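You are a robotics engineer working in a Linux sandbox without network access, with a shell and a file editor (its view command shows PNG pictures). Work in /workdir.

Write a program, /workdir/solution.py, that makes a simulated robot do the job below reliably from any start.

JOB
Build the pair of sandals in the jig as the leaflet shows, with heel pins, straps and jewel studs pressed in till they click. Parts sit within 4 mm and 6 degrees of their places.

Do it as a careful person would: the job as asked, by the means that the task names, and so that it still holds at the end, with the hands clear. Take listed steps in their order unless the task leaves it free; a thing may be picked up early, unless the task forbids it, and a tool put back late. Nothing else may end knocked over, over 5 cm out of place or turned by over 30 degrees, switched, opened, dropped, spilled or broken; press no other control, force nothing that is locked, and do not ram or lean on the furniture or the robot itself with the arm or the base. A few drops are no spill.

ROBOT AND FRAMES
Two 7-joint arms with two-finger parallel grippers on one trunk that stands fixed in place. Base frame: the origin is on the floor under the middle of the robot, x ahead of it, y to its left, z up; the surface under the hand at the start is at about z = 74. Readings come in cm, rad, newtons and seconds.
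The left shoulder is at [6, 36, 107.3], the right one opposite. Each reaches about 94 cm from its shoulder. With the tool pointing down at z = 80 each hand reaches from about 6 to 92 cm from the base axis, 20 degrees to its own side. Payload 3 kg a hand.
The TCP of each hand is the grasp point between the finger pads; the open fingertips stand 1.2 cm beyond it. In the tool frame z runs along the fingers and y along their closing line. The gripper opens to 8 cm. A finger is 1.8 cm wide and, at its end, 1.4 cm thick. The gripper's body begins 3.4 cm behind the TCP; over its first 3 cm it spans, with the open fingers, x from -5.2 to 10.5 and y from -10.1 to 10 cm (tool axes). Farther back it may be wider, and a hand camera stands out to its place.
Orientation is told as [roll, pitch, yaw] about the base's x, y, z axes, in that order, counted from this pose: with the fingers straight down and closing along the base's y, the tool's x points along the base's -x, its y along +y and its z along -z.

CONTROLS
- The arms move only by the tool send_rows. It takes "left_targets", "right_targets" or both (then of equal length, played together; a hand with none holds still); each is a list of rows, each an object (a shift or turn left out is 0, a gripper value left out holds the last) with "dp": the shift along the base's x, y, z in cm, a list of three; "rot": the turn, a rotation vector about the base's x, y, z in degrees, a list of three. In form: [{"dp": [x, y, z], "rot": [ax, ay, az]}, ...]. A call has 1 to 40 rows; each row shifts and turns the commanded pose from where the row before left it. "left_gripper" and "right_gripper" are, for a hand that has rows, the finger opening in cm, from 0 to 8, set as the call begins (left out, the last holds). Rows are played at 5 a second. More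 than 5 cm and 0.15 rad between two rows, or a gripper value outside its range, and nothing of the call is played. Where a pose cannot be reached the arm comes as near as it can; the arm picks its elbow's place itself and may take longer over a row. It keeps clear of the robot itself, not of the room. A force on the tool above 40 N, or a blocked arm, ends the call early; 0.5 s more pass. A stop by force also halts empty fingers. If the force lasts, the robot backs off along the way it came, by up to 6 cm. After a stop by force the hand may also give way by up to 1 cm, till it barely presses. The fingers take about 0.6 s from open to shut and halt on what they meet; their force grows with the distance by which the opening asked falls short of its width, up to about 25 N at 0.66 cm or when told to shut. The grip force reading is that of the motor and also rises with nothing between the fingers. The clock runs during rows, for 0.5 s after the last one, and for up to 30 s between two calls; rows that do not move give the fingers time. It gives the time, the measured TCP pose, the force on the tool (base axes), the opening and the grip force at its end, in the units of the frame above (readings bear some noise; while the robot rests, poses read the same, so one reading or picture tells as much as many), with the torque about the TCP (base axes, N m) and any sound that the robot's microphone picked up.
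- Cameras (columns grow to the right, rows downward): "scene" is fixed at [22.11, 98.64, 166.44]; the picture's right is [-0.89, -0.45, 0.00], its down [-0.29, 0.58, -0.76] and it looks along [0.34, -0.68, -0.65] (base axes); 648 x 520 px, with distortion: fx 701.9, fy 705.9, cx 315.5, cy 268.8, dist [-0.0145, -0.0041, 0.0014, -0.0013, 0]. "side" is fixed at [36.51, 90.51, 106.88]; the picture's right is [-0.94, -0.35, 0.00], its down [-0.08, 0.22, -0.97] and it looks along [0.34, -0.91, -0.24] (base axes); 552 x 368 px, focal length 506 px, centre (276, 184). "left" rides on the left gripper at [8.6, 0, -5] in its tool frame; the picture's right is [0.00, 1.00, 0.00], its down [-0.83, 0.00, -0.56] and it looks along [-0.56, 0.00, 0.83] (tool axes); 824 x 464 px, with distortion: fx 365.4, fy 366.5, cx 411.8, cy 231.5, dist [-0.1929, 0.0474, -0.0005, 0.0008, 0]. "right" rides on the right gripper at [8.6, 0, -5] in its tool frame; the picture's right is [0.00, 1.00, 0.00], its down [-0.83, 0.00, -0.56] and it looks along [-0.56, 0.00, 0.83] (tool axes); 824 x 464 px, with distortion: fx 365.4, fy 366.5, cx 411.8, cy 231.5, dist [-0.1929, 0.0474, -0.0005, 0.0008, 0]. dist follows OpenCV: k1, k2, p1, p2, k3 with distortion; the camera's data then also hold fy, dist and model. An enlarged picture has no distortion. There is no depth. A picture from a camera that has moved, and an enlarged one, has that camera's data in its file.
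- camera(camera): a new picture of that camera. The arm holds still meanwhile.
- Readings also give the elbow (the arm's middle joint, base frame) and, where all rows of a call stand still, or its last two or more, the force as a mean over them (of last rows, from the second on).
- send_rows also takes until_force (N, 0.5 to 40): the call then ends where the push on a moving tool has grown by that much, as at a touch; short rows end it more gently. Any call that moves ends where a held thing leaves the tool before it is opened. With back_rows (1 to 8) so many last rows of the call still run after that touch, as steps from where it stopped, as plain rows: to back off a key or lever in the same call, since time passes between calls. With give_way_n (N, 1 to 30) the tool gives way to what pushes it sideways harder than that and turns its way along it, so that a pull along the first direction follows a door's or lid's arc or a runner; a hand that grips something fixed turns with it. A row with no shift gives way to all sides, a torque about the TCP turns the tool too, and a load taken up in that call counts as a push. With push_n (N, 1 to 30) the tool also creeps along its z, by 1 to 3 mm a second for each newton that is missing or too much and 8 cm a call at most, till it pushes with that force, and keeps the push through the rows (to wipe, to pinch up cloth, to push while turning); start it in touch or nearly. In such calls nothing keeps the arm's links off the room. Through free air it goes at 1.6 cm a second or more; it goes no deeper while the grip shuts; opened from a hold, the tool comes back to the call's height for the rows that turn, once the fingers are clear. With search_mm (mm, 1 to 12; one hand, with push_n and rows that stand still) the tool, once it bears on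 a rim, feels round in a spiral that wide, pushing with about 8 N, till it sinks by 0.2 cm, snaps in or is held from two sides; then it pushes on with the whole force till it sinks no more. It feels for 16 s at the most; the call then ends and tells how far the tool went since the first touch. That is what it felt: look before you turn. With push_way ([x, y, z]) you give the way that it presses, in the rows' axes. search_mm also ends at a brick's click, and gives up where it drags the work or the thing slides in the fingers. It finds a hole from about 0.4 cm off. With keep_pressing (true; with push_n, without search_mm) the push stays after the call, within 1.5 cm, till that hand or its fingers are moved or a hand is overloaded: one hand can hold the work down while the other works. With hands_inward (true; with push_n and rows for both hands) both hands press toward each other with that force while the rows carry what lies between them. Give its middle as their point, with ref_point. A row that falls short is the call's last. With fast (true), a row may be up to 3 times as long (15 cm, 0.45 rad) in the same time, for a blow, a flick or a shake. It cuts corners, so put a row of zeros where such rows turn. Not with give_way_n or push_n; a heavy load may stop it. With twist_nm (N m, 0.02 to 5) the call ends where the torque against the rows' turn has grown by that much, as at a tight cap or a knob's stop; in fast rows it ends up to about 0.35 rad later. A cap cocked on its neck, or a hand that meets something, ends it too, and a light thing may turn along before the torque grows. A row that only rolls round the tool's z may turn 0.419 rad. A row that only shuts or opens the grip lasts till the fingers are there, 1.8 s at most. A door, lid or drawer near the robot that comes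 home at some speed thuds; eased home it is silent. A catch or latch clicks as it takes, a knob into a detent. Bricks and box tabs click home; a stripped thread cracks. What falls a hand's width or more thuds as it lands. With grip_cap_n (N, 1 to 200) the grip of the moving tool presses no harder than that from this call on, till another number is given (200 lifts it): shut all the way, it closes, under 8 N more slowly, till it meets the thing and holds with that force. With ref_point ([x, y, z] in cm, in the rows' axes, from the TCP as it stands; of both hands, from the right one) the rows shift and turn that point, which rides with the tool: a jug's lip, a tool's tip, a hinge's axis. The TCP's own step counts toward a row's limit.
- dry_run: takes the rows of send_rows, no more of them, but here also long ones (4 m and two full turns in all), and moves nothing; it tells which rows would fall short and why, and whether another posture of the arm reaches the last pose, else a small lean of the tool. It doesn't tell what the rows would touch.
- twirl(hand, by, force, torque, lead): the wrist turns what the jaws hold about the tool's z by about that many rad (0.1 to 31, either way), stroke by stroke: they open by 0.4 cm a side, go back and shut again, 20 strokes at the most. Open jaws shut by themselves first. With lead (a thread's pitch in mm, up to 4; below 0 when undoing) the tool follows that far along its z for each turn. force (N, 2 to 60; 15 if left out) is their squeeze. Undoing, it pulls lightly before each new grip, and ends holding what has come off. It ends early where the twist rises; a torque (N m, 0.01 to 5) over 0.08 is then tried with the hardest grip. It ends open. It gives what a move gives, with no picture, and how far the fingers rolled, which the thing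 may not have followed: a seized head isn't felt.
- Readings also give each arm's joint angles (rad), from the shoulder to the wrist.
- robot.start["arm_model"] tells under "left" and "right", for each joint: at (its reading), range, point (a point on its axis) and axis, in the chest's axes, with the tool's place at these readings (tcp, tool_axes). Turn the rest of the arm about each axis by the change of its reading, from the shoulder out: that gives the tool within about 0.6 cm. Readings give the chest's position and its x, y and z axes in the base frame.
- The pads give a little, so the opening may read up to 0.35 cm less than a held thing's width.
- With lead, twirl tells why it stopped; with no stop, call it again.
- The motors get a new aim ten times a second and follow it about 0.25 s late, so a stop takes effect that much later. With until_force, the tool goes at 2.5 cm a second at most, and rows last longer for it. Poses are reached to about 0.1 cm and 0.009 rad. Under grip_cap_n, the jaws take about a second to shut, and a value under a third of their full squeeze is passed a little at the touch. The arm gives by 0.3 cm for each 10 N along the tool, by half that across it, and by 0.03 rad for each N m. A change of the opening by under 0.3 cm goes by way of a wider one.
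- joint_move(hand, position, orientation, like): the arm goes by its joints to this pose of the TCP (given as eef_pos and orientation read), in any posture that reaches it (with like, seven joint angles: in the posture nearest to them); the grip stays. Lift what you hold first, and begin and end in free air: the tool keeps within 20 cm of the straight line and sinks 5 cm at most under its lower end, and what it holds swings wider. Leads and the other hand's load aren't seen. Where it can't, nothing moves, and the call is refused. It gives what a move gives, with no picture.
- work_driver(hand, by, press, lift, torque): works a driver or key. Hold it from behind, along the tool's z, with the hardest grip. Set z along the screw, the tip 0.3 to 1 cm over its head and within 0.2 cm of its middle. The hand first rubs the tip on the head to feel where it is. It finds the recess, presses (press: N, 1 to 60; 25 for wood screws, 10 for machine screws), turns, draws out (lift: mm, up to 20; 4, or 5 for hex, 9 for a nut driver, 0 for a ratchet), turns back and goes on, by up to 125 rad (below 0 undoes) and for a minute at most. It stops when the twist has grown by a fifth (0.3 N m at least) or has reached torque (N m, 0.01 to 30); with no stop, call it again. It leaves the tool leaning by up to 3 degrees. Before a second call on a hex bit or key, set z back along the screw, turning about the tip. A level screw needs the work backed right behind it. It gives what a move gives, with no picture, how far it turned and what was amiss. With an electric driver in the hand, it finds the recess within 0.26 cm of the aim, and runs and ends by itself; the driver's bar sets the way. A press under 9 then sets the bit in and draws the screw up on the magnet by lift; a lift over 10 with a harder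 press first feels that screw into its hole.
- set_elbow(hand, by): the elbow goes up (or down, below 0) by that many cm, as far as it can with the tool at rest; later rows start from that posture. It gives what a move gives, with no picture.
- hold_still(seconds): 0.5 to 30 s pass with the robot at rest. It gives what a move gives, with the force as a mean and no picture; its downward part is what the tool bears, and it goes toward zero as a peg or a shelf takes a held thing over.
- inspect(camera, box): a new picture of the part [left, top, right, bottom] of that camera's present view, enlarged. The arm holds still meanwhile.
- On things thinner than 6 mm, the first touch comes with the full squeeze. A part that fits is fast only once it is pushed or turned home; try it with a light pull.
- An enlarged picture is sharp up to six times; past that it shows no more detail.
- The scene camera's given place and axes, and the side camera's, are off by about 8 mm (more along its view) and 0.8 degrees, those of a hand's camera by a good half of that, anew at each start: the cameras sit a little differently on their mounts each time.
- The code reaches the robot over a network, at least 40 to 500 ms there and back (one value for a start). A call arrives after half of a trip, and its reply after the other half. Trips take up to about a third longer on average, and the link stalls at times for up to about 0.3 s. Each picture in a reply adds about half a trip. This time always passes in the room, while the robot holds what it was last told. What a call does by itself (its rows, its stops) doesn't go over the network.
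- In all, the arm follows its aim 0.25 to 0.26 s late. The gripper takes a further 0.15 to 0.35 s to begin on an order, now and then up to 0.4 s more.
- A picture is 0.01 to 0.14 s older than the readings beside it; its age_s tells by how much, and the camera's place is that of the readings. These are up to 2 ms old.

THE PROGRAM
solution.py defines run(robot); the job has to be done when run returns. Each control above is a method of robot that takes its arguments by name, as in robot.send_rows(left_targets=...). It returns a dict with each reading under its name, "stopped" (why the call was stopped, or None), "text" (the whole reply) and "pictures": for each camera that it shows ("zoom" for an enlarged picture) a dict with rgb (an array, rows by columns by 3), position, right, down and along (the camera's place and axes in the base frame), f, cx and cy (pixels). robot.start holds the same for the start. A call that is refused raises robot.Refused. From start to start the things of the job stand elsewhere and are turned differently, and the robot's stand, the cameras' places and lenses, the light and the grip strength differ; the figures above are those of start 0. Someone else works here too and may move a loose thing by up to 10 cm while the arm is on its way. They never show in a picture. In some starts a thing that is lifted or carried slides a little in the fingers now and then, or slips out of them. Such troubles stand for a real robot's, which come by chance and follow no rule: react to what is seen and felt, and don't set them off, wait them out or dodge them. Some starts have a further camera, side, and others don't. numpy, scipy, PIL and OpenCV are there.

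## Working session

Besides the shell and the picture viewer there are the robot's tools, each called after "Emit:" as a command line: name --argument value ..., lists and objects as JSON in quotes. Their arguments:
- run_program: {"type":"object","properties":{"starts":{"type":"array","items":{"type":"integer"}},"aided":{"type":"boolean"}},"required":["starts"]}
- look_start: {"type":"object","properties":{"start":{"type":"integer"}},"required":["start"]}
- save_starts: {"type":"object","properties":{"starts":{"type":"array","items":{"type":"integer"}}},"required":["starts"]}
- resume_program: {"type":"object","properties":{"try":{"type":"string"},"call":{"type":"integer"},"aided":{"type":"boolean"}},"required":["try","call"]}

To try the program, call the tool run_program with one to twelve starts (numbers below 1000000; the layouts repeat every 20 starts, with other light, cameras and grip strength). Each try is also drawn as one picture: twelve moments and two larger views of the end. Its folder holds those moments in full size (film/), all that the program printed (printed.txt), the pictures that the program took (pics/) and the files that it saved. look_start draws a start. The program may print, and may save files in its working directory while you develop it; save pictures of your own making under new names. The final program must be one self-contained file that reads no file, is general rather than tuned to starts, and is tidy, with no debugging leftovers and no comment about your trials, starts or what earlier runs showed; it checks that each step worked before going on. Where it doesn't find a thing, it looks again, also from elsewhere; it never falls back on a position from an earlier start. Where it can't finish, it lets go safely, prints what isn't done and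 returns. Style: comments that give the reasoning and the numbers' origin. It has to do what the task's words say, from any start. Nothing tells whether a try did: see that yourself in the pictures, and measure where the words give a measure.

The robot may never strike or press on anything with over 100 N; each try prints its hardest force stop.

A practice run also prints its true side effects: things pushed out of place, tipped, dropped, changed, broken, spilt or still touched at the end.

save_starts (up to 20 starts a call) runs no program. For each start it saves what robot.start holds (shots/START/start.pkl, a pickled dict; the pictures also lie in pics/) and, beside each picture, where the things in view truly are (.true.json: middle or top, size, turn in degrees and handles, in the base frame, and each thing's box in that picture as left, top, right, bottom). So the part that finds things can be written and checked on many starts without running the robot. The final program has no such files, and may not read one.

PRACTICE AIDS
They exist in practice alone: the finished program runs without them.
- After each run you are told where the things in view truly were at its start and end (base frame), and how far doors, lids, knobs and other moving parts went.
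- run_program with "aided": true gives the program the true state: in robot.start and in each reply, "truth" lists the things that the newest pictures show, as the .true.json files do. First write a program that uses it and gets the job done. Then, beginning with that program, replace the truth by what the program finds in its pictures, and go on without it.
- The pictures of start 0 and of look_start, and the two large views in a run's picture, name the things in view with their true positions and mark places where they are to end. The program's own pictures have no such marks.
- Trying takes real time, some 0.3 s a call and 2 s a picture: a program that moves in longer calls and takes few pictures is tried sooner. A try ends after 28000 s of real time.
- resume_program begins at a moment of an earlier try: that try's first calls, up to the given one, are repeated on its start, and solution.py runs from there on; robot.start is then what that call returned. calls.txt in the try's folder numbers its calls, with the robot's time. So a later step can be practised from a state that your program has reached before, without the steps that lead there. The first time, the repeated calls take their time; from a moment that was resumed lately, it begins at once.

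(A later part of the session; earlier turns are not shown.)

```bash
cd /workdir && cat src/e_arm.py
```

```text
# ---------------------------------------------------------------- the hand's bulk

# Gripper body, the box on its back, the camera with its stalk, and the wrist.
BODY = [box(-2.1, 2.1, -10.2, 10.2, -10, -3.4), box(-5.2, -2.1, -1.7, 1.7, -8, -4.4),
        box(6.8, 10.6, -1.5, 1.5, -7.5, -3.2), box(2.1, 8, -1.5, 1.5, -11, -7), lathe(0, 0, [(5, -21), (5, -10)], 8)]
# The same as a few balls (x, y, z, radius), to keep the two hands apart. The last holds the wrist's links.
BALLS = np.array([[0, 0, -1, 4], [0, 6, -5, 6], [0, -6, -5, 6], [8.6, 0, -6, 4], [0, 0, -13, 7], [0, 0, -22, 13]])


def skin_of(solids, spacing):
    shape = Shape(solids, step=spacing)
    points = np.vstack([shape.hull, shape.edge, scatter(shape.triangles, 0.8 * spacing)[0]])
    return points[np.unique(np.floor(points / spacing * 1.5), axis=0, return_index=True)[1]]


PAD, BACKING, SHAFT = finger_solids(0)[:3]
PAD_POINTS = skin_of([np.concatenate([PAD[:, :2], BACKING[:, 2:]], axis=1)], 0.33)
SHAFT_POINTS, BODY_POINTS, BODY_DETAIL = skin_of([SHAFT], 0.55), skin_of(BODY, 1.6), skin_of(BODY[:4], 0.6)


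def placed(poses, points):
    """These points, given in each of many poses' own frames, in the outer frame."""
    return points @ poses[:, :3, :3].transpose(0, 2, 1) + poses[:, None, :3, 3]


def room_under(ground, tools, points, wider):
    """For each pose, the least height of these points of the tool over things that are taken as so much wider."""
    spots = (placed(np.float32(some), np.float32(points)) for some in np.array_split(tools, 1 + len(tools) // 200))
    return np.concatenate([(s[..., 2] - ground.at(s, wider)).min(axis=1) for s in spots])


def finger_room(ground, tools, openings, margin=0.0):
    """The pads may come within 0.04 cm of what is under them; the coarser points of the shafts need more room."""
    room = np.full(len(tools), np.inf)
    for side in (1, -1):
        moved = tools.copy()
        moved[:, :3, 3] += side * np.broadcast_to(openings, len(tools))[:, None] / 2 * tools[:, :3, 1]
        for points, above in ((PAD_POINTS, 0.04), (SHAFT_POINTS, 0.1 + margin / 2)):
            room = np.minimum(room, room_under(ground, moved, points * [1, side, 1], 0.1 + margin) - above)
    return room


def headroom(ground, tools, openings, margin=0.0):
    """By how much each pose keeps the hand above the ground, with things taken as wider by a margin.

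    The body's coarse points need much room. Where that alone rules a pose out, finer points decide.
    """
    fingers = finger_room(ground, tools, openings, margin)
    body = room_under(ground, tools, BODY_POINTS, 0.6 + margin) - 0.4 - margin
    close = np.nonzero((body < 0) & (fingers > -0.5))[0]
    close = close[room_under(ground, tools[close], BODY_POINTS, 0.1 + margin) > 0.25 + margin]
    body[close] = room_under(ground, tools[close], BODY_DETAIL, 0.25 + margin) - 0.25 - margin
    return np.minimum(fingers, body)


def hands_gap(tools, other):
    """The gap between a hand in each of these poses and the other hand."""
    distances = np.linalg.norm(placed(tools, BALLS[:, :3])[:, :, None] - apply(other, BALLS[:, :3]), axis=-1)
    return (distances - BALLS[:, 3:] - BALLS[:, 3]).min(axis=(1, 2))


def divided(start, path, shift, degrees):
    """The poses along a path, at most so many cm and degrees apart."""
    poses = []
    for a, b in zip([start] + path, path):
        count = max(np.linalg.norm(b[:3, 3] - a[:3, 3]) / shift, np.degrees(np.linalg.norm(turn_between(a, b))) / degrees)
        poses += [blend(a, b, (i + 1) / np.ceil(count)) for i in range(int(np.ceil(count))) if count > 1e-4]
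    return poses


def viewpoint(target, distance, heading, slant):
    """The tool's pose that has its camera look at a point, toward a heading and so far off the vertical.

    The point is kept 10 degrees above the picture's middle, well away from the fingers.
    """
    rotation = turn(Z, heading) @ turn(Y, 24 - slant) @ TOOL_DOWN
    sight = turn(Z, heading) @ turn(Y, -slant) @ -Z
    return pose(target - distance * sight - rotation @ CAMERA[:3, 3], rotation)


# ---------------------------------------------------------------- the arms

class Trouble(Exception):
    """A step didn't go as it should."""


class Dropped(Trouble):
    def __init__(self, arm):
        super().__init__(f"the {arm.load.part.name} slipped out of the {arm.hand} hand")
        self.arm = arm


# What a hand holds: the part, its pose in the tool's frame, and the width between the pads.
Load = collections.namedtuple("Load", "part at width")
# cm that a hand on its way keeps from things beside it. It cuts corners, so with less room it goes more slowly.
MARGINS = (1.2, 0.5, 0)


class Link:
    """The robot and its latest readings."""

    def __init__(self, robot):
        self.robot, self.readings, self.clicks = robot, robot.start, 0

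    def play(self, rows, rest=1, **options):
        """Plays each hand's rows together, then some still ones, as the arms follow 0.25 s late."""
        count = max(len(own) for own in rows.values()) + rest
        for first in range(0, count, 40):
            padded = {hand + "_targets": (own + [{}] * (count - len(own)))[first:first + 40] for hand, own in rows.items()}
            self.readings = self.robot.send_rows(**padded, **options)
            self.clicks += sum(str(self.readings.get("heard")).count(word) for word in ("snap", "click"))
            if self.readings["stopped"]:
                break
        return self.readings["stopped"]


class Arm:
    """One arm with its hand and camera. Poses are told in the bench's frame."""

    def __init__(self, link, hand, base):
        start = link.robot.start
        self.link, self.hand, self.base = link, hand, base
        self.mount, self.cast = np.eye(4), np.zeros(3)      # how its camera differs from the told one, and in colour
        self.lens = {key: start["pictures"][hand][key] for key in ("f", "fy", "cx", "cy", "dist")}
        self.size = np.array(start["pictures"][hand]["rgb"].shape[1::-1])
        self.offsets, self.pictured = [], None
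        self.eye = View(start["pictures"][hand])
        self.note(self.eye)
        self.load = None
        model, chest = start["arm_model"][hand], pose(start["chest position"], np.transpose(start["chest axes"]))
        self.home, self.limits = np.array(model["at"]), np.array(model["range"]).T
        self.limits[0, 3] = max(self.limits[0, 3], 0.5)       # the elbow is straight at about 0.47 rad
        self.pivots, self.axes = apply(chest, model["point"]), unit(model["axis"]) @ chest[:3, :3].T
        self.end = chest @ pose(model["tcp"], np.transpose(model["tool_axes"]))

    def read(self, name):
        return np.array(self.link.readings[f"{self.hand}_{name}"])

    def reading(self):
        return pose(self.read("eef_pos"), Rotation.from_euler("xyz", self.read("orientation")).as_matrix() @ TOOL_DOWN)

    def note(self, view):
        """The pictures' poses, on which all measuring rests, differ a little from the arm's own readings."""
        self.pictured = self.reading()
        self.offsets.append(twist_between(self.pictured, view.told @ inverse(CAMERA), self.pictured[:3, 3]))

    def tool(self):
        """The tool's pose. The readings bear some noise; a picture taken since the last move has none."""
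        reading = self.reading()
        offset = self.offsets[-1] if np.allclose(reading, self.pictured) else np.median(self.offsets[-15:], axis=0)
        return inverse(self.base) @ twisted(reading, offset, reading[:3, 3])

    def fingers(self):
        return apply(self.tool(), mesh(finger_solids(self.read("opening"))))

    def triangles(self):
        return np.concatenate([self.fingers(), apply(self.tool(), mesh(BODY))])

    def look(self, points=None, margin=1.0):
        """A picture, enlarged round these points if there are any."""
        if points is None:
            picture = self.link.robot.camera(camera=self.hand)["pictures"][self.hand]
        else:
            picture = self.link.robot.inspect(camera=self.hand, box=self.frame(points, margin))["pictures"]["zoom"]
        view = View(picture, self.hand, self.mount, self.cast)
        self.note(view)
        view.pose = inverse(self.base) @ view.pose
        view.screens = view.local(self.fingers())
        return view

    def would_see(self, tool, points, blockers):
        """The share of these points that the camera would see from a pose of the tool."""
        self.eye.pose = tool @ CAMERA
        return 1 - self.eye.hides(points, blockers).mean()

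    def frame(self, points, margin):
        """The box in the camera's own picture that holds these points; it is no smaller than stays sharp."""
        local = apply(inverse(self.tool() @ CAMERA @ self.mount), points)
        flat = np.clip(local[:, :2] / np.maximum(local[:, 2:], 1), -1.2, 1.2)
        square, (k1, k2, *_) = (flat ** 2).sum(axis=1, keepdims=True), self.lens["dist"]
        pixels = flat * (1 + k1 * square + k2 * square ** 2) * self.lens["f"] + [self.lens["cx"], self.lens["cy"]]
        half = np.ptp(pixels, axis=0) / 2 + margin * self.lens["f"] / max(np.median(local[:, 2]), 5)
        half = self.size * np.clip((half / self.size).max(), 1 / 12, 1 / 2)
        middle = np.clip((pixels.min(axis=0) + pixels.max(axis=0)) / 2, half, self.size - half)
        return [int(value) for value in np.r_[middle - half, middle + half]]

    def forward(self, joints):
        """For rows of joint angles: the tool's poses, and the joints' points and axes, in the base frame."""
        rotation, shift = np.tile(np.eye(3), (len(joints), 1, 1)), np.zeros((len(joints), 3))
        pivots, axes = [], []
        for pivot, axis, change in zip(self.pivots, self.axes, (joints - self.home).T):
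            pivots.append(rotation @ pivot + shift)
            axes.append(rotation @ axis)
            rotation = rotation @ Rotation.from_rotvec(np.outer(change, axis)).as_matrix()
            shift = pivots[-1] - rotation @ pivot
        tools = np.tile(np.eye(4), (len(joints), 1, 1))
        tools[:, :3, :3], tools[:, :3, 3] = rotation @ self.end[:3, :3], rotation @ self.end[:3, 3] + shift
        return tools, np.stack(pivots, axis=1), np.stack(axes, axis=1)

    def may_reach(self, tools):
        """Whether the stretched arm, 71.9 cm to the wrist, is long enough. The wrist is 20.7 cm behind the TCP and 8.8 aside."""
        goals = self.base @ tools
        span = goals[:, :3, 3] - 20.7 * goals[:, :3, 2] - self.pivots[0]
        return np.hypot(dots(span, goals[:, :3, 2]), np.linalg.norm(np.cross(span, goals[:, :3, 2]), axis=1) - 8.8) < 71.6

    def postures(self, tools):
        """Joint angles for many poses (damped least squares from the start's posture), and which are reached."""
        goals, (low, high) = self.base @ tools, self.limits
        joints = np.tile(self.home, (len(goals), 1))
        stiffness = np.array([1, 1, 0.5, 1, 0.7, 1, 3])     # the last joint is to do the turning about the tool
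        for step in range(16):
            reached, pivots, axes = self.forward(joints)
            errors = np.c_[(goals - reached)[:, :3, 3] / 30,
                           Rotation.from_matrix(goals[:, :3, :3] @ reached[:, :3, :3].transpose(0, 2, 1)).as_rotvec()]
            slopes = np.concatenate([np.cross(axes, reached[:, None, :3, 3] - pivots) / 30, axes], axis=2) * stiffness[:, None]
            normal = slopes.transpose(0, 2, 1) @ slopes + np.eye(6) * (0.1 if step < 5 else 0.002)
            change = (slopes @ np.linalg.solve(normal, errors[..., None]))[..., 0] * stiffness
            change[:, :6] *= np.minimum(1, 0.5 / np.maximum(np.abs(change[:, :6]).max(axis=1, keepdims=True), 1e-9))
            joints = joints + change
            joints[:, :6] = np.clip(joints[:, :6], low[:6], high[:6])
        middle = (low[6] + high[6]) / 2
        joints[:, 6] = (joints[:, 6] - middle + np.pi) % (2 * np.pi) + middle - np.pi
        return joints, np.abs(errors).max(axis=1) < 0.005

    def wrist_room(self, joints, ground):
        """By how much the wrist and the forearm clear the ground; they come low behind a leaning hand.

        They are taken as balls of 5.7 cm: three along the wrist's axis, where the forearm bulges out, and two further up.
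        """
        _, pivots, axes = self.forward(joints)
        wrist, across, up = pivots[:, 5], axes[:, 5], unit(pivots[:, 3] - pivots[:, 5])
        balls = apply(inverse(self.base), np.stack([wrist + a * across + b * up for a, b in (
            (-1, 0), (3, 0), (7, 0), (6, 10), (2, 20))], axis=1))
        return (balls[..., 2] - np.maximum(ground.at(balls, 3.5) + 5.7, ground.at(balls, 6) + 4)).min(axis=1)

    def solve(self, tools, ground):
        """Joint angles for many poses, and each one's strain.

        The strain grows as a joint nears its limit or the hand crosses to the other side. It is infinite
        where the pose is out of reach, or the wrist would come within 0.7 cm of something.
        """
        joints, reached = np.tile(self.home, (len(tools), 1)), self.may_reach(tools)
        if reached.any():
            joints[reached], reached[reached.copy()] = self.postures(tools[reached])
        spare = np.minimum(joints - self.limits[0], self.limits[1] - joints)
        strain = 8 * (np.maximum(0.5 - spare, 0) ** 2).sum(axis=1) + 0.3 * joints[:, 4] ** 2
        strain += (np.maximum(-SIDE[self.hand] * (self.base @ tools)[:, 1, 3], 0) / 25) ** 2
        room = self.wrist_room(joints, ground)
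        strain += 0.12 * np.maximum(4 - room, 0) ** 2
        return joints, np.where(reached & (spare.min(axis=1) > 0.08) & (room > 0.7), strain, np.inf)

    def rows(self, poses):
        """Rows that lead from the present pose through these."""
        turned = self.base[:3, :3]
        return [{"dp": (turned @ (b - a)[:3, 3]).tolist(), "rot": np.degrees(turned @ turn_between(a, b)).tolist()}
                for a, b in zip([self.tool()] + poses, poses)]

    def can_follow(self, path):
        return "every row is in reach" in self.link.robot.dry_run(**{self.hand + "_targets": self.rows(path)})["text"]

    def follow(self, path, shift=4.5, opening=None, **options):
        """Moves along a path, so many cm a row; tells why it was stopped, if it was."""
        if opening is not None:
            options[self.hand + "_gripper"] = float(np.clip(opening, 0, 8))
        stopped = self.link.play({self.hand: self.rows(divided(self.tool(), path, shift, 8))}, **options)
        gone = "left the tool" in str(stopped)
        if self.load and (gone or self.read("opening") < min(0.12, self.load.width - 0.4)):
            raise Dropped(self)
        return self.follow(path, shift, **options) if gone else stopped      # a loss may be told one call late

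    def feel(self, goal, force):
        """Goes straight to a pose or to a touch. It slows down toward the end, where a touch is likeliest."""
        here = self.tool()
        length = np.linalg.norm((goal - here)[:3, 3])
        path = [blend(goal, here, left / length) for left in (0.9, 0.65, 0.45, 0.3, 0.15) if left < length - 0.1]
        return self.follow(path + [goal], 0.4, until_force=force)

    def move(self, path, shift=4.5, opening=None, **options):
        """Follows a path through free air, where the hand has to arrive. After a push it falls short at first."""
        stopped = self.follow(path, shift, opening, **options)
        if not stopped and 0.4 < self.misses(path[-1]) < 2.5:
            stopped = self.follow(path[-1:], 1)
        if stopped or self.misses(path[-1]) > 0.6:
            raise Trouble(f"the {self.hand} hand didn't arrive ({stopped or 'out of reach'})")

    def misses(self, goal):
        """How far the hand is from a pose; a turn counts by its effect 8 cm away."""
        here = self.tool()
        return max(np.linalg.norm((goal - here)[:3, 3]), 8 * np.linalg.norm(turn_between(here, goal)))

    def settle(self, goal):
        """Takes out what a move leaves of an error, up to 0.1 cm and 0.009 rad. The joints stick over less."""
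        for _ in range(3):
            here = self.tool()
            if np.linalg.norm((goal - here)[:3, 3]) > 0.07 or np.linalg.norm(turn_between(here, goal)) > 0.009:
                self.follow([goal])

    def route(self, goal, ground, other=None, start=None, margin=MARGINS[0]):
        """The lowest way to a pose that keeps a margin: up, across and down, and round the leaflet or the other hand.

        The hand turns as it would if the joints moved evenly, so that none of them runs into its limit.
        """
        here = self.tool() if start is None else start
        joints = self.postures(np.array([here, goal]))[0]
        turns = [here] + [inverse(self.base) @ t for t in self.forward(np.linspace(*joints, 4)[1:3])[0]] + [goal]
        if np.abs(joints[1] - joints[0])[4:].max() < 1.5:
            turns = [here, goal]
        for height, limit in itertools.product((0, 8, 11, 14, 18, 22, 27), (99, 22)):
            lifted = [shifted(end, Z * max(height - end[2, 3], 0)) for end in (here, goal)]
            ends = [end[:3, 3] - X * max(end[0, 3] - limit, 0) for end in lifted]
            across = [pose(p, t[:3, :3]) for p, t in zip(np.linspace(*ends, len(turns)), turns)]
            poses = np.array([lifted[0]] + divided(lifted[0], across + lifted[1:], 1.5, 6))
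            room = min(headroom(ground, poses, opening, margin).min() for opening in (2, 8))
            if self.load:
                points = placed(poses, apply(self.load.at, self.load.part.shape.points[::3]))
                room = min(room, (points[..., 2] - ground.at(points, 1 + 1.25 * margin)).min())
            if room > 1.2 and (other is None or hands_gap(np.r_[poses, [goal]], other).min() > 1.5):
                if self.wrist_room(self.postures(poses[::2])[0], ground).min() > 0.6 + 0.75 * margin:
                    return [lifted[0]] + across + [lifted[1], goal]
        return None

    def any_route(self, goal, ground, other=None, start=None):
        """A route with the widest margin that there is room for, and the cm a row at which it may be followed."""
        for margin in MARGINS:
            path = self.route(goal, ground, other, start, margin)
            if path:
                return path, 1.5 + 2.5 * margin
        return None, 0
```

```bash
cd /workdir && cat src/f_plan.py src/g_cell.py
```

```text
# ---------------------------------------------------------------- ways to hold a part

def on_arch(x, height, y=0):
    return np.array([x, y, arch_height(x) + height])


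def plate_pinches(side, thickness, inset):
    middle = thickness / 2
    return [(on_arch(1.7, middle), Y, 5.57 - 2 * inset, 0), (on_arch(0.2, middle), Y, 5.54 - 2 * inset, 0.5),
            (on_arch(6.2, middle, 0.52 * side), turn(Z, 4 * side) @ Y, 5.4 - 2 * inset, 2.5)] + [
        (on_arch(x, middle, y * side), Z, thickness, 2) for x, y in ((-2.1, 0), (13.8, 3.1), (13.8, -3.1))]


def strap_pinches(name):
    arch, band = ARCH[name], BAND[name]
    shoulders = [((0, side * (y - 0.1), z), X, band, 1.2) for y, z in (arch[:4] + arch[1:] - [0, 0.15]) / 2 for side in (1, -1)]
    legs = [((band / 2 - 0.5, side * (arch[1, 0] - 0.15), arch[1, 1]), Y, 0.3, 2) for side in (1, -1)]
    return [((0, 0, arch[1, 1]), Y, 2 * arch[1, 0], 0), ((0, 0, arch[-1, 1] - 0.13), X, band, 0.5),
            ((band / 2 - 0.5, 0, arch[-1, 1] - 0.13), Z, 0.25, 1.5)] + shoulders + legs


def rim_pinches(outline, z, cost):
    """Across a roundish outline at any heading; friction holds it best where the two contacts lie most nearly opposite."""
    pinches = []
    for axis in (turn(Z, heading) @ X for heading in (0, 22, 45, 68, 90, 112, 135, 158)):
        extent = outline @ axis[:2]
        a, b = (outline[np.abs(extent - end) < 0.02].mean(axis=0) for end in (extent.min(), extent.max()))
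        pinches.append(((*(a + b) / 2, z), axis, np.ptp(extent), cost + angle(b - a, axis[:2]) / 15))
    return pinches


def peg_pinches(z, cost):
    """Across both pegs, or on one of them from any side."""
    return [((0, 0, z), X, 3.0, cost)] + [((x, 0, z + 0.1), turn(Z, side * heading) @ Y, 0.6, cost + 1.5)
                                          for x, side in ((-1.2, 1), (1.2, -1)) for heading in (-50, -25, 0, 25, 50)]


# Pairs of faces or edges that lie opposite each other: the point between them, the closing line, the
# width, and a cost that is higher where the hold is less sure.
PINCHES = {
    "heel tip": rim_pinches(heel_outline(1, 1), 0.36, 0.4) + peg_pinches(1.25, 0) + [((0, 1.15, 0.3), Z, 0.6, 2)],
    "heel": rim_pinches(heel_outline(1.18, 1.42), 3.3, 0) + peg_pinches(3.9, 1) + [
        ((0, 0, 0.9), Y, 4.0, 2), ((0, 1.2, 1.7), Z, 3.4, 2)],
    "left sole": plate_pinches(1, 0.6, 0), "right sole": plate_pinches(-1, 0.6, 0),
    "left footbed": plate_pinches(1, 0.5, 0.05), "right footbed": plate_pinches(-1, 0.5, 0.05),
    "shank": [(on_arch(x, 0.08), Y, 1.5, cost) for x, cost in ((1.8, 0), (0, 0.3), (-1.3, 0.8), (3.3, 0.8), (4.9, 1), (7.2, 1.2))] + [
        (on_arch(x, 0.08, y), axis, 0.16, 1.2) for x, axis in ((-0.8, Z), (4.9, turn(Y, 32) @ Z), (7.2, turn(Y, 32) @ Z))
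        for y in (-0.2, 0.2)],
    "pin": [((0, 0, 0.16), Y, 3.38, 0), ((0, 0, -1.9), Y, 0.5, 0.8), ((0, 0, -3.2), Y, 0.5, 1.2), ((1.2, 0, 0.21), Z, 0.42, 1.2)],
    "tall strap": strap_pinches("tall strap"), "low strap": strap_pinches("low strap"),
    "stud": [((0, 0, 0.3), Y, 2.0, 0), ((0, 0, -0.35), Y, 0.44, 1.5), ((0, 0, 0.22), Z, 1.61, 2)],
}
# Where the hand can't be set square to any pinch, it may be skewed by 13 or 26 degrees, which rubber pads still hold.
SKEWS = [turn(turn(Y, way) @ X, degrees) for degrees, ways in ((13, 4), (26, 8)) for way in np.arange(ways) * 360 / ways]
# Where on the pad a pinch may lie (tool x, z), with its cost: the grooves cross at z = 0.38, the pad ends at 1.25.
PAD_SPOTS = ((0, 0.38, 0), (0, 0.75, 0.1), (0, 0.95, 0.25), (0, 1.1, 0.55), (0.5, 0.9, 0.7), (-0.5, 0.9, 0.7))
# Left between a pad and the part on the way in: a few times the error of the part's measured place, or less where
# there is no room. The hand comes in along its fingers for the last few cm.
GAP, TIGHT, RUN_IN = 0.5, 0.22, 2.5

Hold = collections.namedtuple("Hold", "cost arm number grip width opening tool joints square")
Plan = collections.namedtuple("Plan", "cost pick put meeting")


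def inside(solids, points, margin):
    """Which points lie in one of these convex solids, or within a margin of it."""
    hit = np.zeros(points.shape[:-1], bool)
    for solid in solids:
        corners = solid.reshape(-1, 3)
        near = np.ones_like(hit)
        for values, low, high in zip(np.moveaxis(points, -1, 0), corners.min(axis=0), corners.max(axis=0)):
            near &= (values > low - margin) & (values < high + margin)
        if near.any():
            planes = ConvexHull(corners).equations
            hit[near] |= (points[near] @ planes[:, :3].T + planes[:, 3]).max(axis=1) < margin
    return hit


def clashes(points, widths):
    """For a part's points in many tool frames: whether it is in the way of the hand, shut on it or coming in open."""
    beyond = np.where([False, True, False], np.abs(points) - widths[:, None, None] / 2, points)
    which, near = np.nonzero((np.abs(beyond[..., 0]) < 1.3) & (beyond[..., 1] > 0) & (beyond[..., 2] < 1.5))
    beyond, gaps = beyond[which, near], np.minimum(GAP, 4 - widths[which, None] / 2)
    hit = inside([PAD, BACKING, SHAFT], beyond - 0.1 * Y, 0)
    hit |= inside([PAD, BACKING, SHAFT], beyond - gaps * Y + np.multiply.outer([0, 1, RUN_IN], Z)[:, None], 0.15).any(axis=0)
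    return inside(BODY, points, 0.25).any(axis=1) | (np.bincount(which[hit], minlength=len(points)) > 0)


class Grips:
    """All the ways to hold one kind of part: each pinch from every side from which the hand gets at it.

    A skewed grip may turn the part square to the pads as they close, so each is kept with that outcome too.
    """

    def __init__(self, name, skewed=False):
        self.shape, found = SHAPES[name], []
        sample = np.float32(self.shape.points[::1 + len(self.shape.points) // 600])
        for point, axis, width, cost in PINCHES[name]:
            first = -Z if abs(axis[2]) < 0.5 else unit(np.cross(axis, Y))
            flips = (1, -1) if self.shape.symmetry == 1 or point[1] or axis[2] else (1,)       # else a spin does the same
            turns = np.repeat(np.arange(0, 360, 10 if skewed else 9), len(flips))
            sides = np.array([pose(point, turn(axis, degrees) @ np.c_[np.cross(flip * axis, first), flip * axis, first])
                              for degrees, flip in zip(turns, itertools.cycle(flips))])
            for skew, (x, z, extra) in itertools.product(SKEWS if skewed else [np.eye(3)], PAD_SPOTS[2 * skewed:]):
                squares, tools = sides @ pose((-x, 0, -z)), sides @ pose(rotation=skew) @ pose((-x, 0, -z))
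                points, widths = placed(np.float32(np.linalg.inv(tools)), sample), np.full(len(tools), width)
                if skewed:      # the pads meet whatever of the part stands out farthest between them
                    between = (np.abs(points[..., 0]) < 0.88) & (np.abs(points[..., 1]) < width / 2 + 0.9) & (np.abs(points[..., 2] - 0.38) < 0.87)
                    low, high = (way * np.where(between, way * points[..., 1], 0).max(axis=1) for way in (-1, 1))
                    widths, middles = np.maximum(high - low, width), (low + high)[:, None] / 2
                    points[..., 1] -= middles
                    tools[:, :3, 3] += middles * tools[:, :3, 1]
                costs = cost + extra + 0.15 * (turns % 90 > 0) + angle(skew[1], Y) / 15
                found += itertools.compress(zip(tools, widths, costs, squares), ~clashes(points, widths) & (widths < 7.5))
        self.tools, self.widths, self.costs, self.squares = (np.array(column) for column in zip(*found))

    def only(self, load):
        """Just the grip that a hand really has on its load."""
        other = copy.copy(self)
        other.tools = other.squares = inverse(load.at)[None]
        other.widths, other.costs = np.array([load.width]), np.zeros(1)
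        return other

    def holds(self, at, ground, arms, lifts=(0,), among=None, upright=1.0):
        """For each arm and grip, the cheapest way to have the hand on a part in this pose.

        The part may be held up to a lift above that pose. A leaning hand costs more, by the factor
        upright, and so does a tight spot.
        """
        if self.shape.symmetry == ROUND:       # so that one of the spins has the closing line level
            at = at @ pose(rotation=turn(Z, np.degrees(np.arctan2(at[2, 1], at[2, 0])) * (abs(at[2, 2]) < 0.999)))
        among = np.arange(len(self.tools)) if among is None else among
        parts = np.array([at @ spin for spin in spins(self.shape, 30 if abs(at[2, 2]) > 0.95 else 15)])
        tools, numbers = (parts[:, None] @ self.tools[among]).reshape(-1, 4, 4), np.tile(among, len(parts))
        lean, roll = angle(tools[:, :3, 2], -Z), np.abs(90 - angle(tools[:, :3, 1], Z))
        costs = upright * ((lean / 45) ** 2 + (roll / 25) ** 2)
        room = np.where((lean < 70) & (roll < 50) & np.any([arm.may_reach(tools) for arm in arms], axis=0), np.inf, -np.inf)
        for gap, back in ((TIGHT, 0), (0, 0), (TIGHT, RUN_IN / 2), (TIGHT, RUN_IN)):
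            left = room >= -max(lifts)
            tools, numbers, costs = tools[left], numbers[left], costs[left]
            room = np.minimum(room[left], headroom(ground, tools @ pose(-back * Z), self.widths[numbers] + 2 * gap))
        lift = np.r_[lifts, 0][np.searchsorted(lifts, -room)]
        tools, numbers, costs, lift = (column[room >= -max(lifts)] for column in (tools, numbers, costs, lift))
        tools[:, 2, 3] += lift
        wide = np.minimum(self.widths[numbers] + 2 * GAP, 8)
        tight = np.minimum(finger_room(ground, tools, wide, 0.2), finger_room(ground, tools @ pose(-1.5 * Z), wide, 0.2)) < -0.01
        openings = np.where(tight, self.widths[numbers] + 2 * TIGHT, wide)
        costs += 0.8 * tight + 0.5 * (lift - lifts[0]) / max(*lifts, 0.1)
        for margin, cost in ((0.35, 0.8), (0.7, 0.4), (1.2, 0.2)):
            costs += cost * (headroom(ground, tools, openings, margin) < -0.01)
        result = {}
        for arm in arms if len(tools) else []:
            joints, strain = arm.solve(tools, ground)
            total = costs + strain
            for i in np.argsort(-total):
                if np.isfinite(total[i]):
                    n = numbers[i]
                    result[arm, n] = Hold(total[i], arm, n, self.tools[n], self.widths[n], openings[i], tools[i], joints[i],
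                                          self.squares[n])
        return result

    def cheapest(self, holds, arm, most):
        """An arm's cheapest holds; of grips that differ only in the spot on the pad, two are enough."""
        kept = []
        for hold in sorted((h for h in holds.values() if h.arm is arm), key=lambda h: h.cost + self.costs[h.number]):
            alike = [k for k in kept if np.allclose(k.grip[:3, :3], hold.grip[:3, :3]) and np.abs(k.grip - hold.grip).max() < 0.8]
            kept += [hold] * (len(alike) < 2)
            if len(kept) == most:
                break
        return kept

    def plans(self, picks, puts):
        """Plans in which one hand does it all; the less its wrist has to turn, the better."""
        return [Plan(self.costs[pick.number] + pick.cost + put.cost + 0.1 * abs(pick.joints[6] - put.joints[6])
                     + 0.05 * abs(pick.joints[6] - pick.arm.read("joint angles")[6]), pick, put, None)
                for key, pick in picks.items() for put in [puts.get(key)] if put]

    def handovers(self, picks, puts, giver, taker, ground):
        """Plans in which one hand picks the part up and the other takes it over in the air."""
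        takes = [(put, spin @ put.grip) for put in self.cheapest(puts, taker, 24) for spin in spins(self.shape, 45)]
        pairs = [(self.costs[pick.number] + pick.cost + self.costs[put.number] + put.cost
                  + (1 + pick.grip[:3, 2] @ grip[:3, 2]) / 2, pick, put._replace(grip=grip))
                 for pick in self.cheapest(picks, giver, 60) for put, grip in takes]
        plans = []
        for cost, pick, put in sorted(pairs, key=lambda pair: pair[0]):
            if len(plans) < 8 and hands_fit(pick, put):
                strain, meeting = best_meeting(pick, put, ground)
                plans += [Plan(cost + strain, pick, put, meeting)] * bool(np.isfinite(strain))
        return plans


grips_of = functools.lru_cache(None)(Grips)


def hands_fit(one, other):
    """Whether two hands can be on one part at once, open and come away."""
    relative = inverse(one.grip) @ other.grip
    if one.grip[:3, 2] @ other.grip[:3, 2] > 0.2 or inside(BODY, apply(relative, BODY_POINTS), 1.5).any():
        return False
    finger = np.r_[PAD_POINTS, SHAFT_POINTS]
    for own, others in ((0, GAP), (0, 0), (GAP, 0)):
        fingers = apply(relative, np.vstack([(finger + (other.width / 2 + others) * Y) * [1, side, 1] for side in (1, -1)]))
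        solids = finger_solids(one.width + 2 * own)
        for away in (np.zeros(3), 1.5 * (Z if own else -relative[:3, 2])):
            if inside(solids, fingers + away, 0.25).any() or inside(BODY, fingers + away, 0.8).any():
                return False
    return not inside(solids, apply(relative, BODY_POINTS), 0.8).any()


def best_meeting(one, other, ground):
    """The part's pose, low over the free strip before the jig, that strains the two arms least."""
    turns = Rotation.random(700, random_state=0).as_matrix()
    meetings = np.array([pose((-7, 0, height), rotation) for rotation in turns for height in (13, 19)])
    strain = 0.03 * meetings[:, 2, 3]
    for hold in (one, other):       # each hand comes from its own side, and not from below
        along = (meetings @ hold.grip)[:, :3, 2]
        fine = (along[:, 2] < 0.25) & (along[:, 1] * SIDE[hold.arm.hand] < 0.2) & (along[:, 0] > -0.4)
        meetings, strain = meetings[fine], strain[fine]
    for hold in (one, other) * (len(meetings) > 0):
        tools = meetings @ hold.grip
        strain = strain + hold.arm.solve(tools, ground)[1] + 0.5 * (1 + tools[:, 2, 2])
        strain[np.minimum(headroom(ground, tools, 8, 1.5), headroom(ground, tools @ pose(-10 * Z), 8, 1.5)) < 1] = np.inf
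    return min(zip(strain, meetings), key=lambda found: found[0], default=(np.inf, None))


# ---------------------------------------------------------------- where the parts belong

Step = collections.namedtuple("Step", "name support offset entry guide lifts")
# The leaflet's order. offset: the part's place on its support. entry: how far above it the two first touch.
# guide: how much deeper it has to go to be surely in its holes. lifts: from how high it may be let go, where the
# fingers can't go all the way.
STEPS = [
    Step("heel tip", None, (0, 0, 0), 0.3, 0.2, (0, 0.1, 0.18)),
    Step("heel", "heel tip", (0, 0, 0.6), 1.2, 0.9, (0,)),
    Step("{} sole", "heel", (0, 0, 3.4), 1.03, 0.7, (0, 0.2)),
    Step("shank", "{} sole", (0, 0, 0.4), 0.63, 0.3, (0.2, 0.3, 0.4, 0.5)),
    Step("{} footbed", "{} sole", (0, 0, 0.6), 0.45, 0.25, (0, 0.1, 0.2)),
    Step("pin", "{} footbed", (0, 0, 0.5), 4.73, 0.7, (0, 0.5, 1, 2, 2.8)),
    Step("tall strap", "{} footbed", (SLOTS["tall strap"][0], 0, -3.5), 0.92, 0.4, (0, 0.2)),
    Step("low strap", "{} footbed", (SLOTS["low strap"][0], 0, -3.5), 0.92, 0.4, (0, 0.2)),
    Step("stud", "tall strap", (0, 0, 4.6), 0.58, 0.2, (0, 0.1)),
]
SNAPS = ("pin", "tall strap", "low strap", "stud")


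class Seat:
    """The place of one part in one sandal, and the part that has been put there."""

    def __init__(self, step, side, seats):
        self.name, self.side, self.step, self.part = step.name.format(side), side, step, None
        self.earlier, self.usual = list(seats), None
        self.jig = pose()       # how the nest looks shifted from close by
        self.support = next((s for s in seats if s.side == side and s.name == str(step.support).format(side)), None)
        self.nominal = (self.support.nominal if self.support else pose((0, NEST * SIDE[side], JIG_TOP))) @ pose(step.offset)

    def __str__(self):
        return f"{self.name} of the {self.side} sandal"

    def pose(self):
        """Level and at its own height, but shifted and turned with its support as that really lies."""
        if not self.support:
            return self.jig @ self.nominal
        x, y, _ = apply(self.support.part.at, self.step.offset)
        heading = twin(self.support.part.shape, self.support.part.at, self.nominal)[:, 0]
        if self.name.endswith("sole"):         # the toe goes between the jig's stops, 13 cm ahead
            heading = (13, self.nominal[1, 3] - y)
        return pose((x, y, self.nominal[2, 3]), turn(Z, np.degrees(np.arctan2(heading[1], heading[0]))))

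    def usual_holds(self, bare, arms):
        """The best few holds with which it will be filled, once the parts before it are in place."""
        if self.usual is None:
            grips, ground = grips_of(self.name), bare.bearing([Part(seat.name, seat.nominal) for seat in self.earlier])
            holds = grips.holds(self.nominal, ground, arms, self.step.lifts, upright=3)
            self.usual = {(arm, hold.number): hold for arm in arms for hold in grips.cheapest(holds, arm, 40)}
        return self.usual

    def is_next(self):
        return not self.part and (not self.support or self.support.part)

    def error(self, part):
        """How far a part's corners lie beside this seat at the most, and how far above it."""
        moved = apply(part.at, part.shape.hull) - apply(twin(part.shape, self.pose(), part.at), part.shape.hull)
        return np.linalg.norm(moved[:, :2], axis=1).max(), moved[:, 2].max()

    def takes(self, part):
        """Whether a part stands in this seat's holes, if not all the way down."""
        beside, above = self.error(part)
        return part.name == self.name and beside < 0.35 + 0.12 * above and above < self.step.entry + 0.1


# ---------------------------------------------------------------- laying a part aside

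STRIP = [(x, y) for x in (-9, -13) for y in (17, 24, 31, 38, 10, -17)]      # bare table before the left rack
BARE_TABLE, TABLE_EDGE = Ground([]), -20
SPARE = 3       # cm kept free round a part that is laid there, for the fingers that will fetch it


def table_stances(part):
    """How a part may be laid down, with a cost: as nearly upright as it will rest, or as it lies now."""
    resting = STANCES[part.name][0 if stable(part.shape, -Z) else 1:]
    best = max(resting, key=lambda stance: stance[2, 2])
    same = max(resting, key=lambda stance: max((spin[:3, :3] @ stance[2]) @ part.at[2, :3] for spin in spins(part.shape)))
    return [(0, best)] + [(3, same)] * (same is not best)


def lying(shape, stance, heading, x, y):
    """The pose of a part that rests on the table in a stance, with its middle over a spot."""
    rotation = turn(Z, heading) @ stance
    middle = rotation @ shape.centre
    return pose((x - middle[0], y - middle[1], -(shape.hull @ rotation[2]).min()), rotation)


def table_spots(part, ground, hand):
    """For each stance and heading, a pose on the bare table on a hand's side, with its cost."""
    for (extra, stance), heading in itertools.product(table_stances(part), range(-150, 181, 30)):
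        for number, (x, y) in enumerate(STRIP):
            at = lying(part.shape, stance, heading, x, y * SIDE[hand])
            points = apply(at, part.shape.points)
            if points[:, 0].min() > TABLE_EDGE + 2 and ground.at(points, SPARE).max() == 0:
                yield extra + 0.02 * number, at
                break


# ---------------------------------------------------------------- getting about and looking

# Where the left camera looks for an overview (x, y, heading, slant); the right one mirrors it. Every spot
# that a hand can reach is seen from the front and from a side, with about 13 pixels to a cm.
SURVEY = np.array([(-3, 14, 0, 15), (-3, 38, 0, 15), (15, 38, 0, 18), (12, 14, 0, 18), (24, 14, 0, 25), (33, 31, 0, 33),
                   (30, 27, -70, 30), (10, 4, -90, 30), (6, 32, -90, 24), (6, 36, 90, 24), (32, 33, 60, 30)])
AREA = np.array([(-20, -48), (47, 48)])


class Cell:
    """The two arms at the bench: how they get about, and how they find the parts."""

    def __init__(self, robot):
        pictures = robot.start["pictures"]
        base, _ = find_bench([View(pictures[name]) for name in ("left", "right", "scene")], 74)
        self.link, self.bench = Link(robot), Bench()
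        self.arms = [Arm(self.link, hand, base) for hand in HANDS]
        self.surveys = 0
        self.lost = []      # spots near which a part has gone missing

    def other(self, arm):
        return self.arms[arm is self.arms[0]]

    def resting(self, *without):
        return self.bench.others(*without, *(arm.load.part for arm in self.arms if arm.load))

    def loose(self):
        return [part for part in self.resting() if not part.fitted]

    def ground(self, *without):
        return self.bench.bare.bearing(self.resting(*without))

    def go(self, arm, goal, opening=None):
        """Takes a hand to a pose; the other one makes room first if it is idle and in the way."""
        other, ground = self.other(arm), self.ground()
        crossing = SIDE[arm.hand] * (goal[1, 3] - other.tool()[1, 3]) < 0
        if not other.load and (crossing or not arm.route(goal, ground, other.tool())):
            self.park(other)
        path, shift = arm.any_route(goal, ground, other.tool())
        if not path:
            raise Trouble(f"there is no clear way for the {arm.hand} hand")
        arm.move(path, shift, opening)

    def park(self, arm):
        """Out to the side, before the shoulder and well above the table."""
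        goal = pose(apply(inverse(arm.base), (42, 57 * SIDE[arm.hand], 101)), TOOL_DOWN)
        if arm.misses(goal) > 1:
            path, shift = arm.any_route(goal, self.ground())
            arm.move(path or [shifted(arm.tool(), 10 * Z - 10 * X), goal], shift or 2)

    def rise(self, arm, back=0.0):
        """Takes an empty hand back along its fingers, then up till they can open or shut freely."""
        away, ground = arm.tool() @ pose(-back * Z), self.ground()
        room = min(headroom(ground, away[None], opening, 0.3)[0] for opening in (0, 3, 6, 8))
        if back or room < 1:
            arm.move([away, shifted(away, Z * np.clip(1.5 - room, 1.5, 12))], 1.2)

    def survey(self):
        """Both hands take pictures of the whole bench at once; each survey does so from other stops."""
        views, ground = [], self.ground()
        for arm in self.arms * (self.surveys > 0):
            self.park(arm)
        for x, y, heading, slant in SURVEY + np.array([(0, 0, 0, 0), (-4, 4, 25, 5), (3, 2, -25, -4)])[self.surveys % 3]:
            rows = {}
            for arm in self.arms:
                goal = viewpoint(np.array([x, y * SIDE[arm.hand], 0]), 28.5, heading * SIDE[arm.hand], slant)
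                path = np.isfinite(arm.solve(goal[None], ground)[1][0]) and arm.route(goal, ground)
                if path:
                    rows[arm.hand] = arm.rows(divided(arm.tool(), path, 4.5, 8))
            if rows:
                self.link.play(rows, rest=2, **{hand + "_gripper": 8 for hand in rows})
                views += [arm.look() for arm in self.arms if arm.hand in rows]
        self.surveys += 1
        return views

    def calibrate(self, views):
        """Ties each arm's readings and camera to the bench; each arm has its own small errors."""
        for arm in self.arms:
            own = [view for view in views if view.hand == arm.hand]
            arm.base, arm.mount, score = calibrate(own, arm.base, arm.mount, (1.6, 1.2, 0.8, 0.5, 0.3, 0.2, 0.12))
            if score < 0.5:
                raise Trouble("the jig and the racks aren't where they seemed to be")
            arm.cast = np.median([view.off_colour() for view in own], axis=0)
            for view in own:
                view.pose, view.cast = inverse(arm.base) @ view.pose, arm.cast
        self.bench.find_leaflet(views)

    def take_vantage(self, arm, points, blockers, eyes, distances, slants, axes=(1, 1, 1)):
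        """Takes a camera to where it sees most of some points, and crosswise, in these axes, to how other eyes do."""
        target, other, ground = (points.min(axis=0) + points.max(axis=0)) / 2, self.other(arm), self.ground()
        points = points[::max(1, len(points) // 60)]
        spots = np.array(list(itertools.product(distances, range(-140, 141, 20), slants)))
        tools = np.array([viewpoint(target, *spot) for spot in spots])
        joints, strain = arm.solve(tools, ground)
        free = (headroom(ground, tools, 8, 1.5) > 1.5) & (strain < 1.5) & ((hands_gap(tools, other.tool()) > 2.5) | (not other.load))
        if free.any():
            cost = 0.2 * strain + 0.06 * np.abs(joints - arm.read("joint angles")).max(axis=1) + 0.3 * spots[:, 0] / distances[0]
            tools, cost, blockers = tools[free], cost[free], np.concatenate(blockers)
            seen = np.array([arm.would_see(tool, points, blockers) for tool in tools])
            sights, fresh = unit((target - (tools @ CAMERA)[:, :3, 3]) * axes), 0.87        # the sine of 60 degrees
            for eye in eyes:
                fresh = np.minimum(fresh, np.linalg.norm(np.cross(sights, unit((target - eye) * axes)), axis=1))
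            for tool in tools[np.argsort(cost - seen / max(seen.max(), 0.01) * fresh)[:6]]:
                if arm.route(tool, ground, other.tool() if other.load else None):
                    return self.go(arm, tool, 8)
        raise Trouble(f"the {arm.hand} camera can't get a view")

    def look_round(self, points, count, margin, without=(), views=()):
        """Adds enlarged pictures of some points from so many new sides."""
        middle, views = points.mean(axis=0), list(views)
        arm = min(self.arms, key=lambda a: np.linalg.norm(a.tool()[:2, 3] - middle[:2]) - 2 * SIDE[a.hand] * apply(a.base, middle)[1])
        distance = max(17, 1.7 * np.linalg.norm(points - middle, axis=1).max())
        for _ in range(count):
            self.take_vantage(arm, points + 0.1 * Z, self.bench.blockers(self.resting(*without), middle),
                              [view.pose[:3, 3] for view in views], (distance, distance + 8), (15, 30, 45))
            views.append(arm.look(points, margin))
        return views

    def examine(self, part):
        """Reads a part anew from close by. If it isn't there, it counts as missing."""
        views = self.look_round(part.points(), 2, 2.5, [part])
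        reading = self.bench.read_again(part, views, thorough=True)
        if reading.score < CLEAR:
            views = self.look_round(part.points(), 1, 3.5, [part], views)
            reading = self.bench.read_again(part, views, thorough=True)
        if reading.score > SEEN:
            part.adopt(reading)
            part.examined = True
            return
        self.bench.parts.remove(part)
        self.bench.phantoms.append(part)
        if not self.search_close(views, part.centre()):
            self.lost.append(part.centre())

    def examine_unclear(self):
        for part in self.loose():
            if part.score < CLEAR and not part.examined:
                self.examine(part)

    def search_close(self, views, spot):
        """Searches close pictures for the missing parts, and tells whether they showed any."""
        count = len(self.bench.parts)
        reach = 5 + max(SHAPES[name].radius for name in self.bench.missing())
        self.bench.search(views, spot[:2] - reach, spot[:2] + reach)
        return len(self.bench.parts) > count

    def take_stock(self, views, low, high):
        """Strikes out the loose parts that these pictures don't bear out, then finds the missing ones.

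        Whatever is unclear gets a look from close by.
        """
        for part in self.loose():
            if (low < part.centre()[:2]).all() and (part.centre()[:2] < high).all():
                reading = self.bench.judge(part.name, part.at, views, self.resting(part), self.ground(part))
                if len(reading.views) > 1 and (reading.score < 0.4 or apart(part.shape, part.at, reading.at) > 0.8):
                    self.bench.parts.remove(part)
        doubts, visited = self.bench.search(views, low, high), []
        self.examine_unclear()
        for doubt in doubts:
            fresh = all(np.linalg.norm(doubt.centre() - spot) > 4 for spot in visited)
            if doubt.name in self.bench.missing() and fresh and len(visited) < 4 and doubt.score > 0.15:
                visited.append(doubt.centre())
                self.search_close(self.look_round(doubt.points(), 3, 3.5), doubt.centre())

    def find_lost(self):
        """Someone may have moved a part by up to 10 cm, and one that falls rolls about as far."""
        while self.lost:
            spot = self.lost.pop()
            if self.bench.missing():
                around = np.r_[ring(circle(*spot[:2], 12, 12), 0), ring(circle(*spot[:2], 6, 6), 0)]
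                around[:, 2] = np.minimum(self.bench.bare.at(around, 0), 6) + 0.5
                reach = 13 + max(SHAPES[name].radius for name in self.bench.missing())
                self.take_stock(self.look_round(around, 4, 3), spot[:2] - reach, spot[:2] + reach)
```

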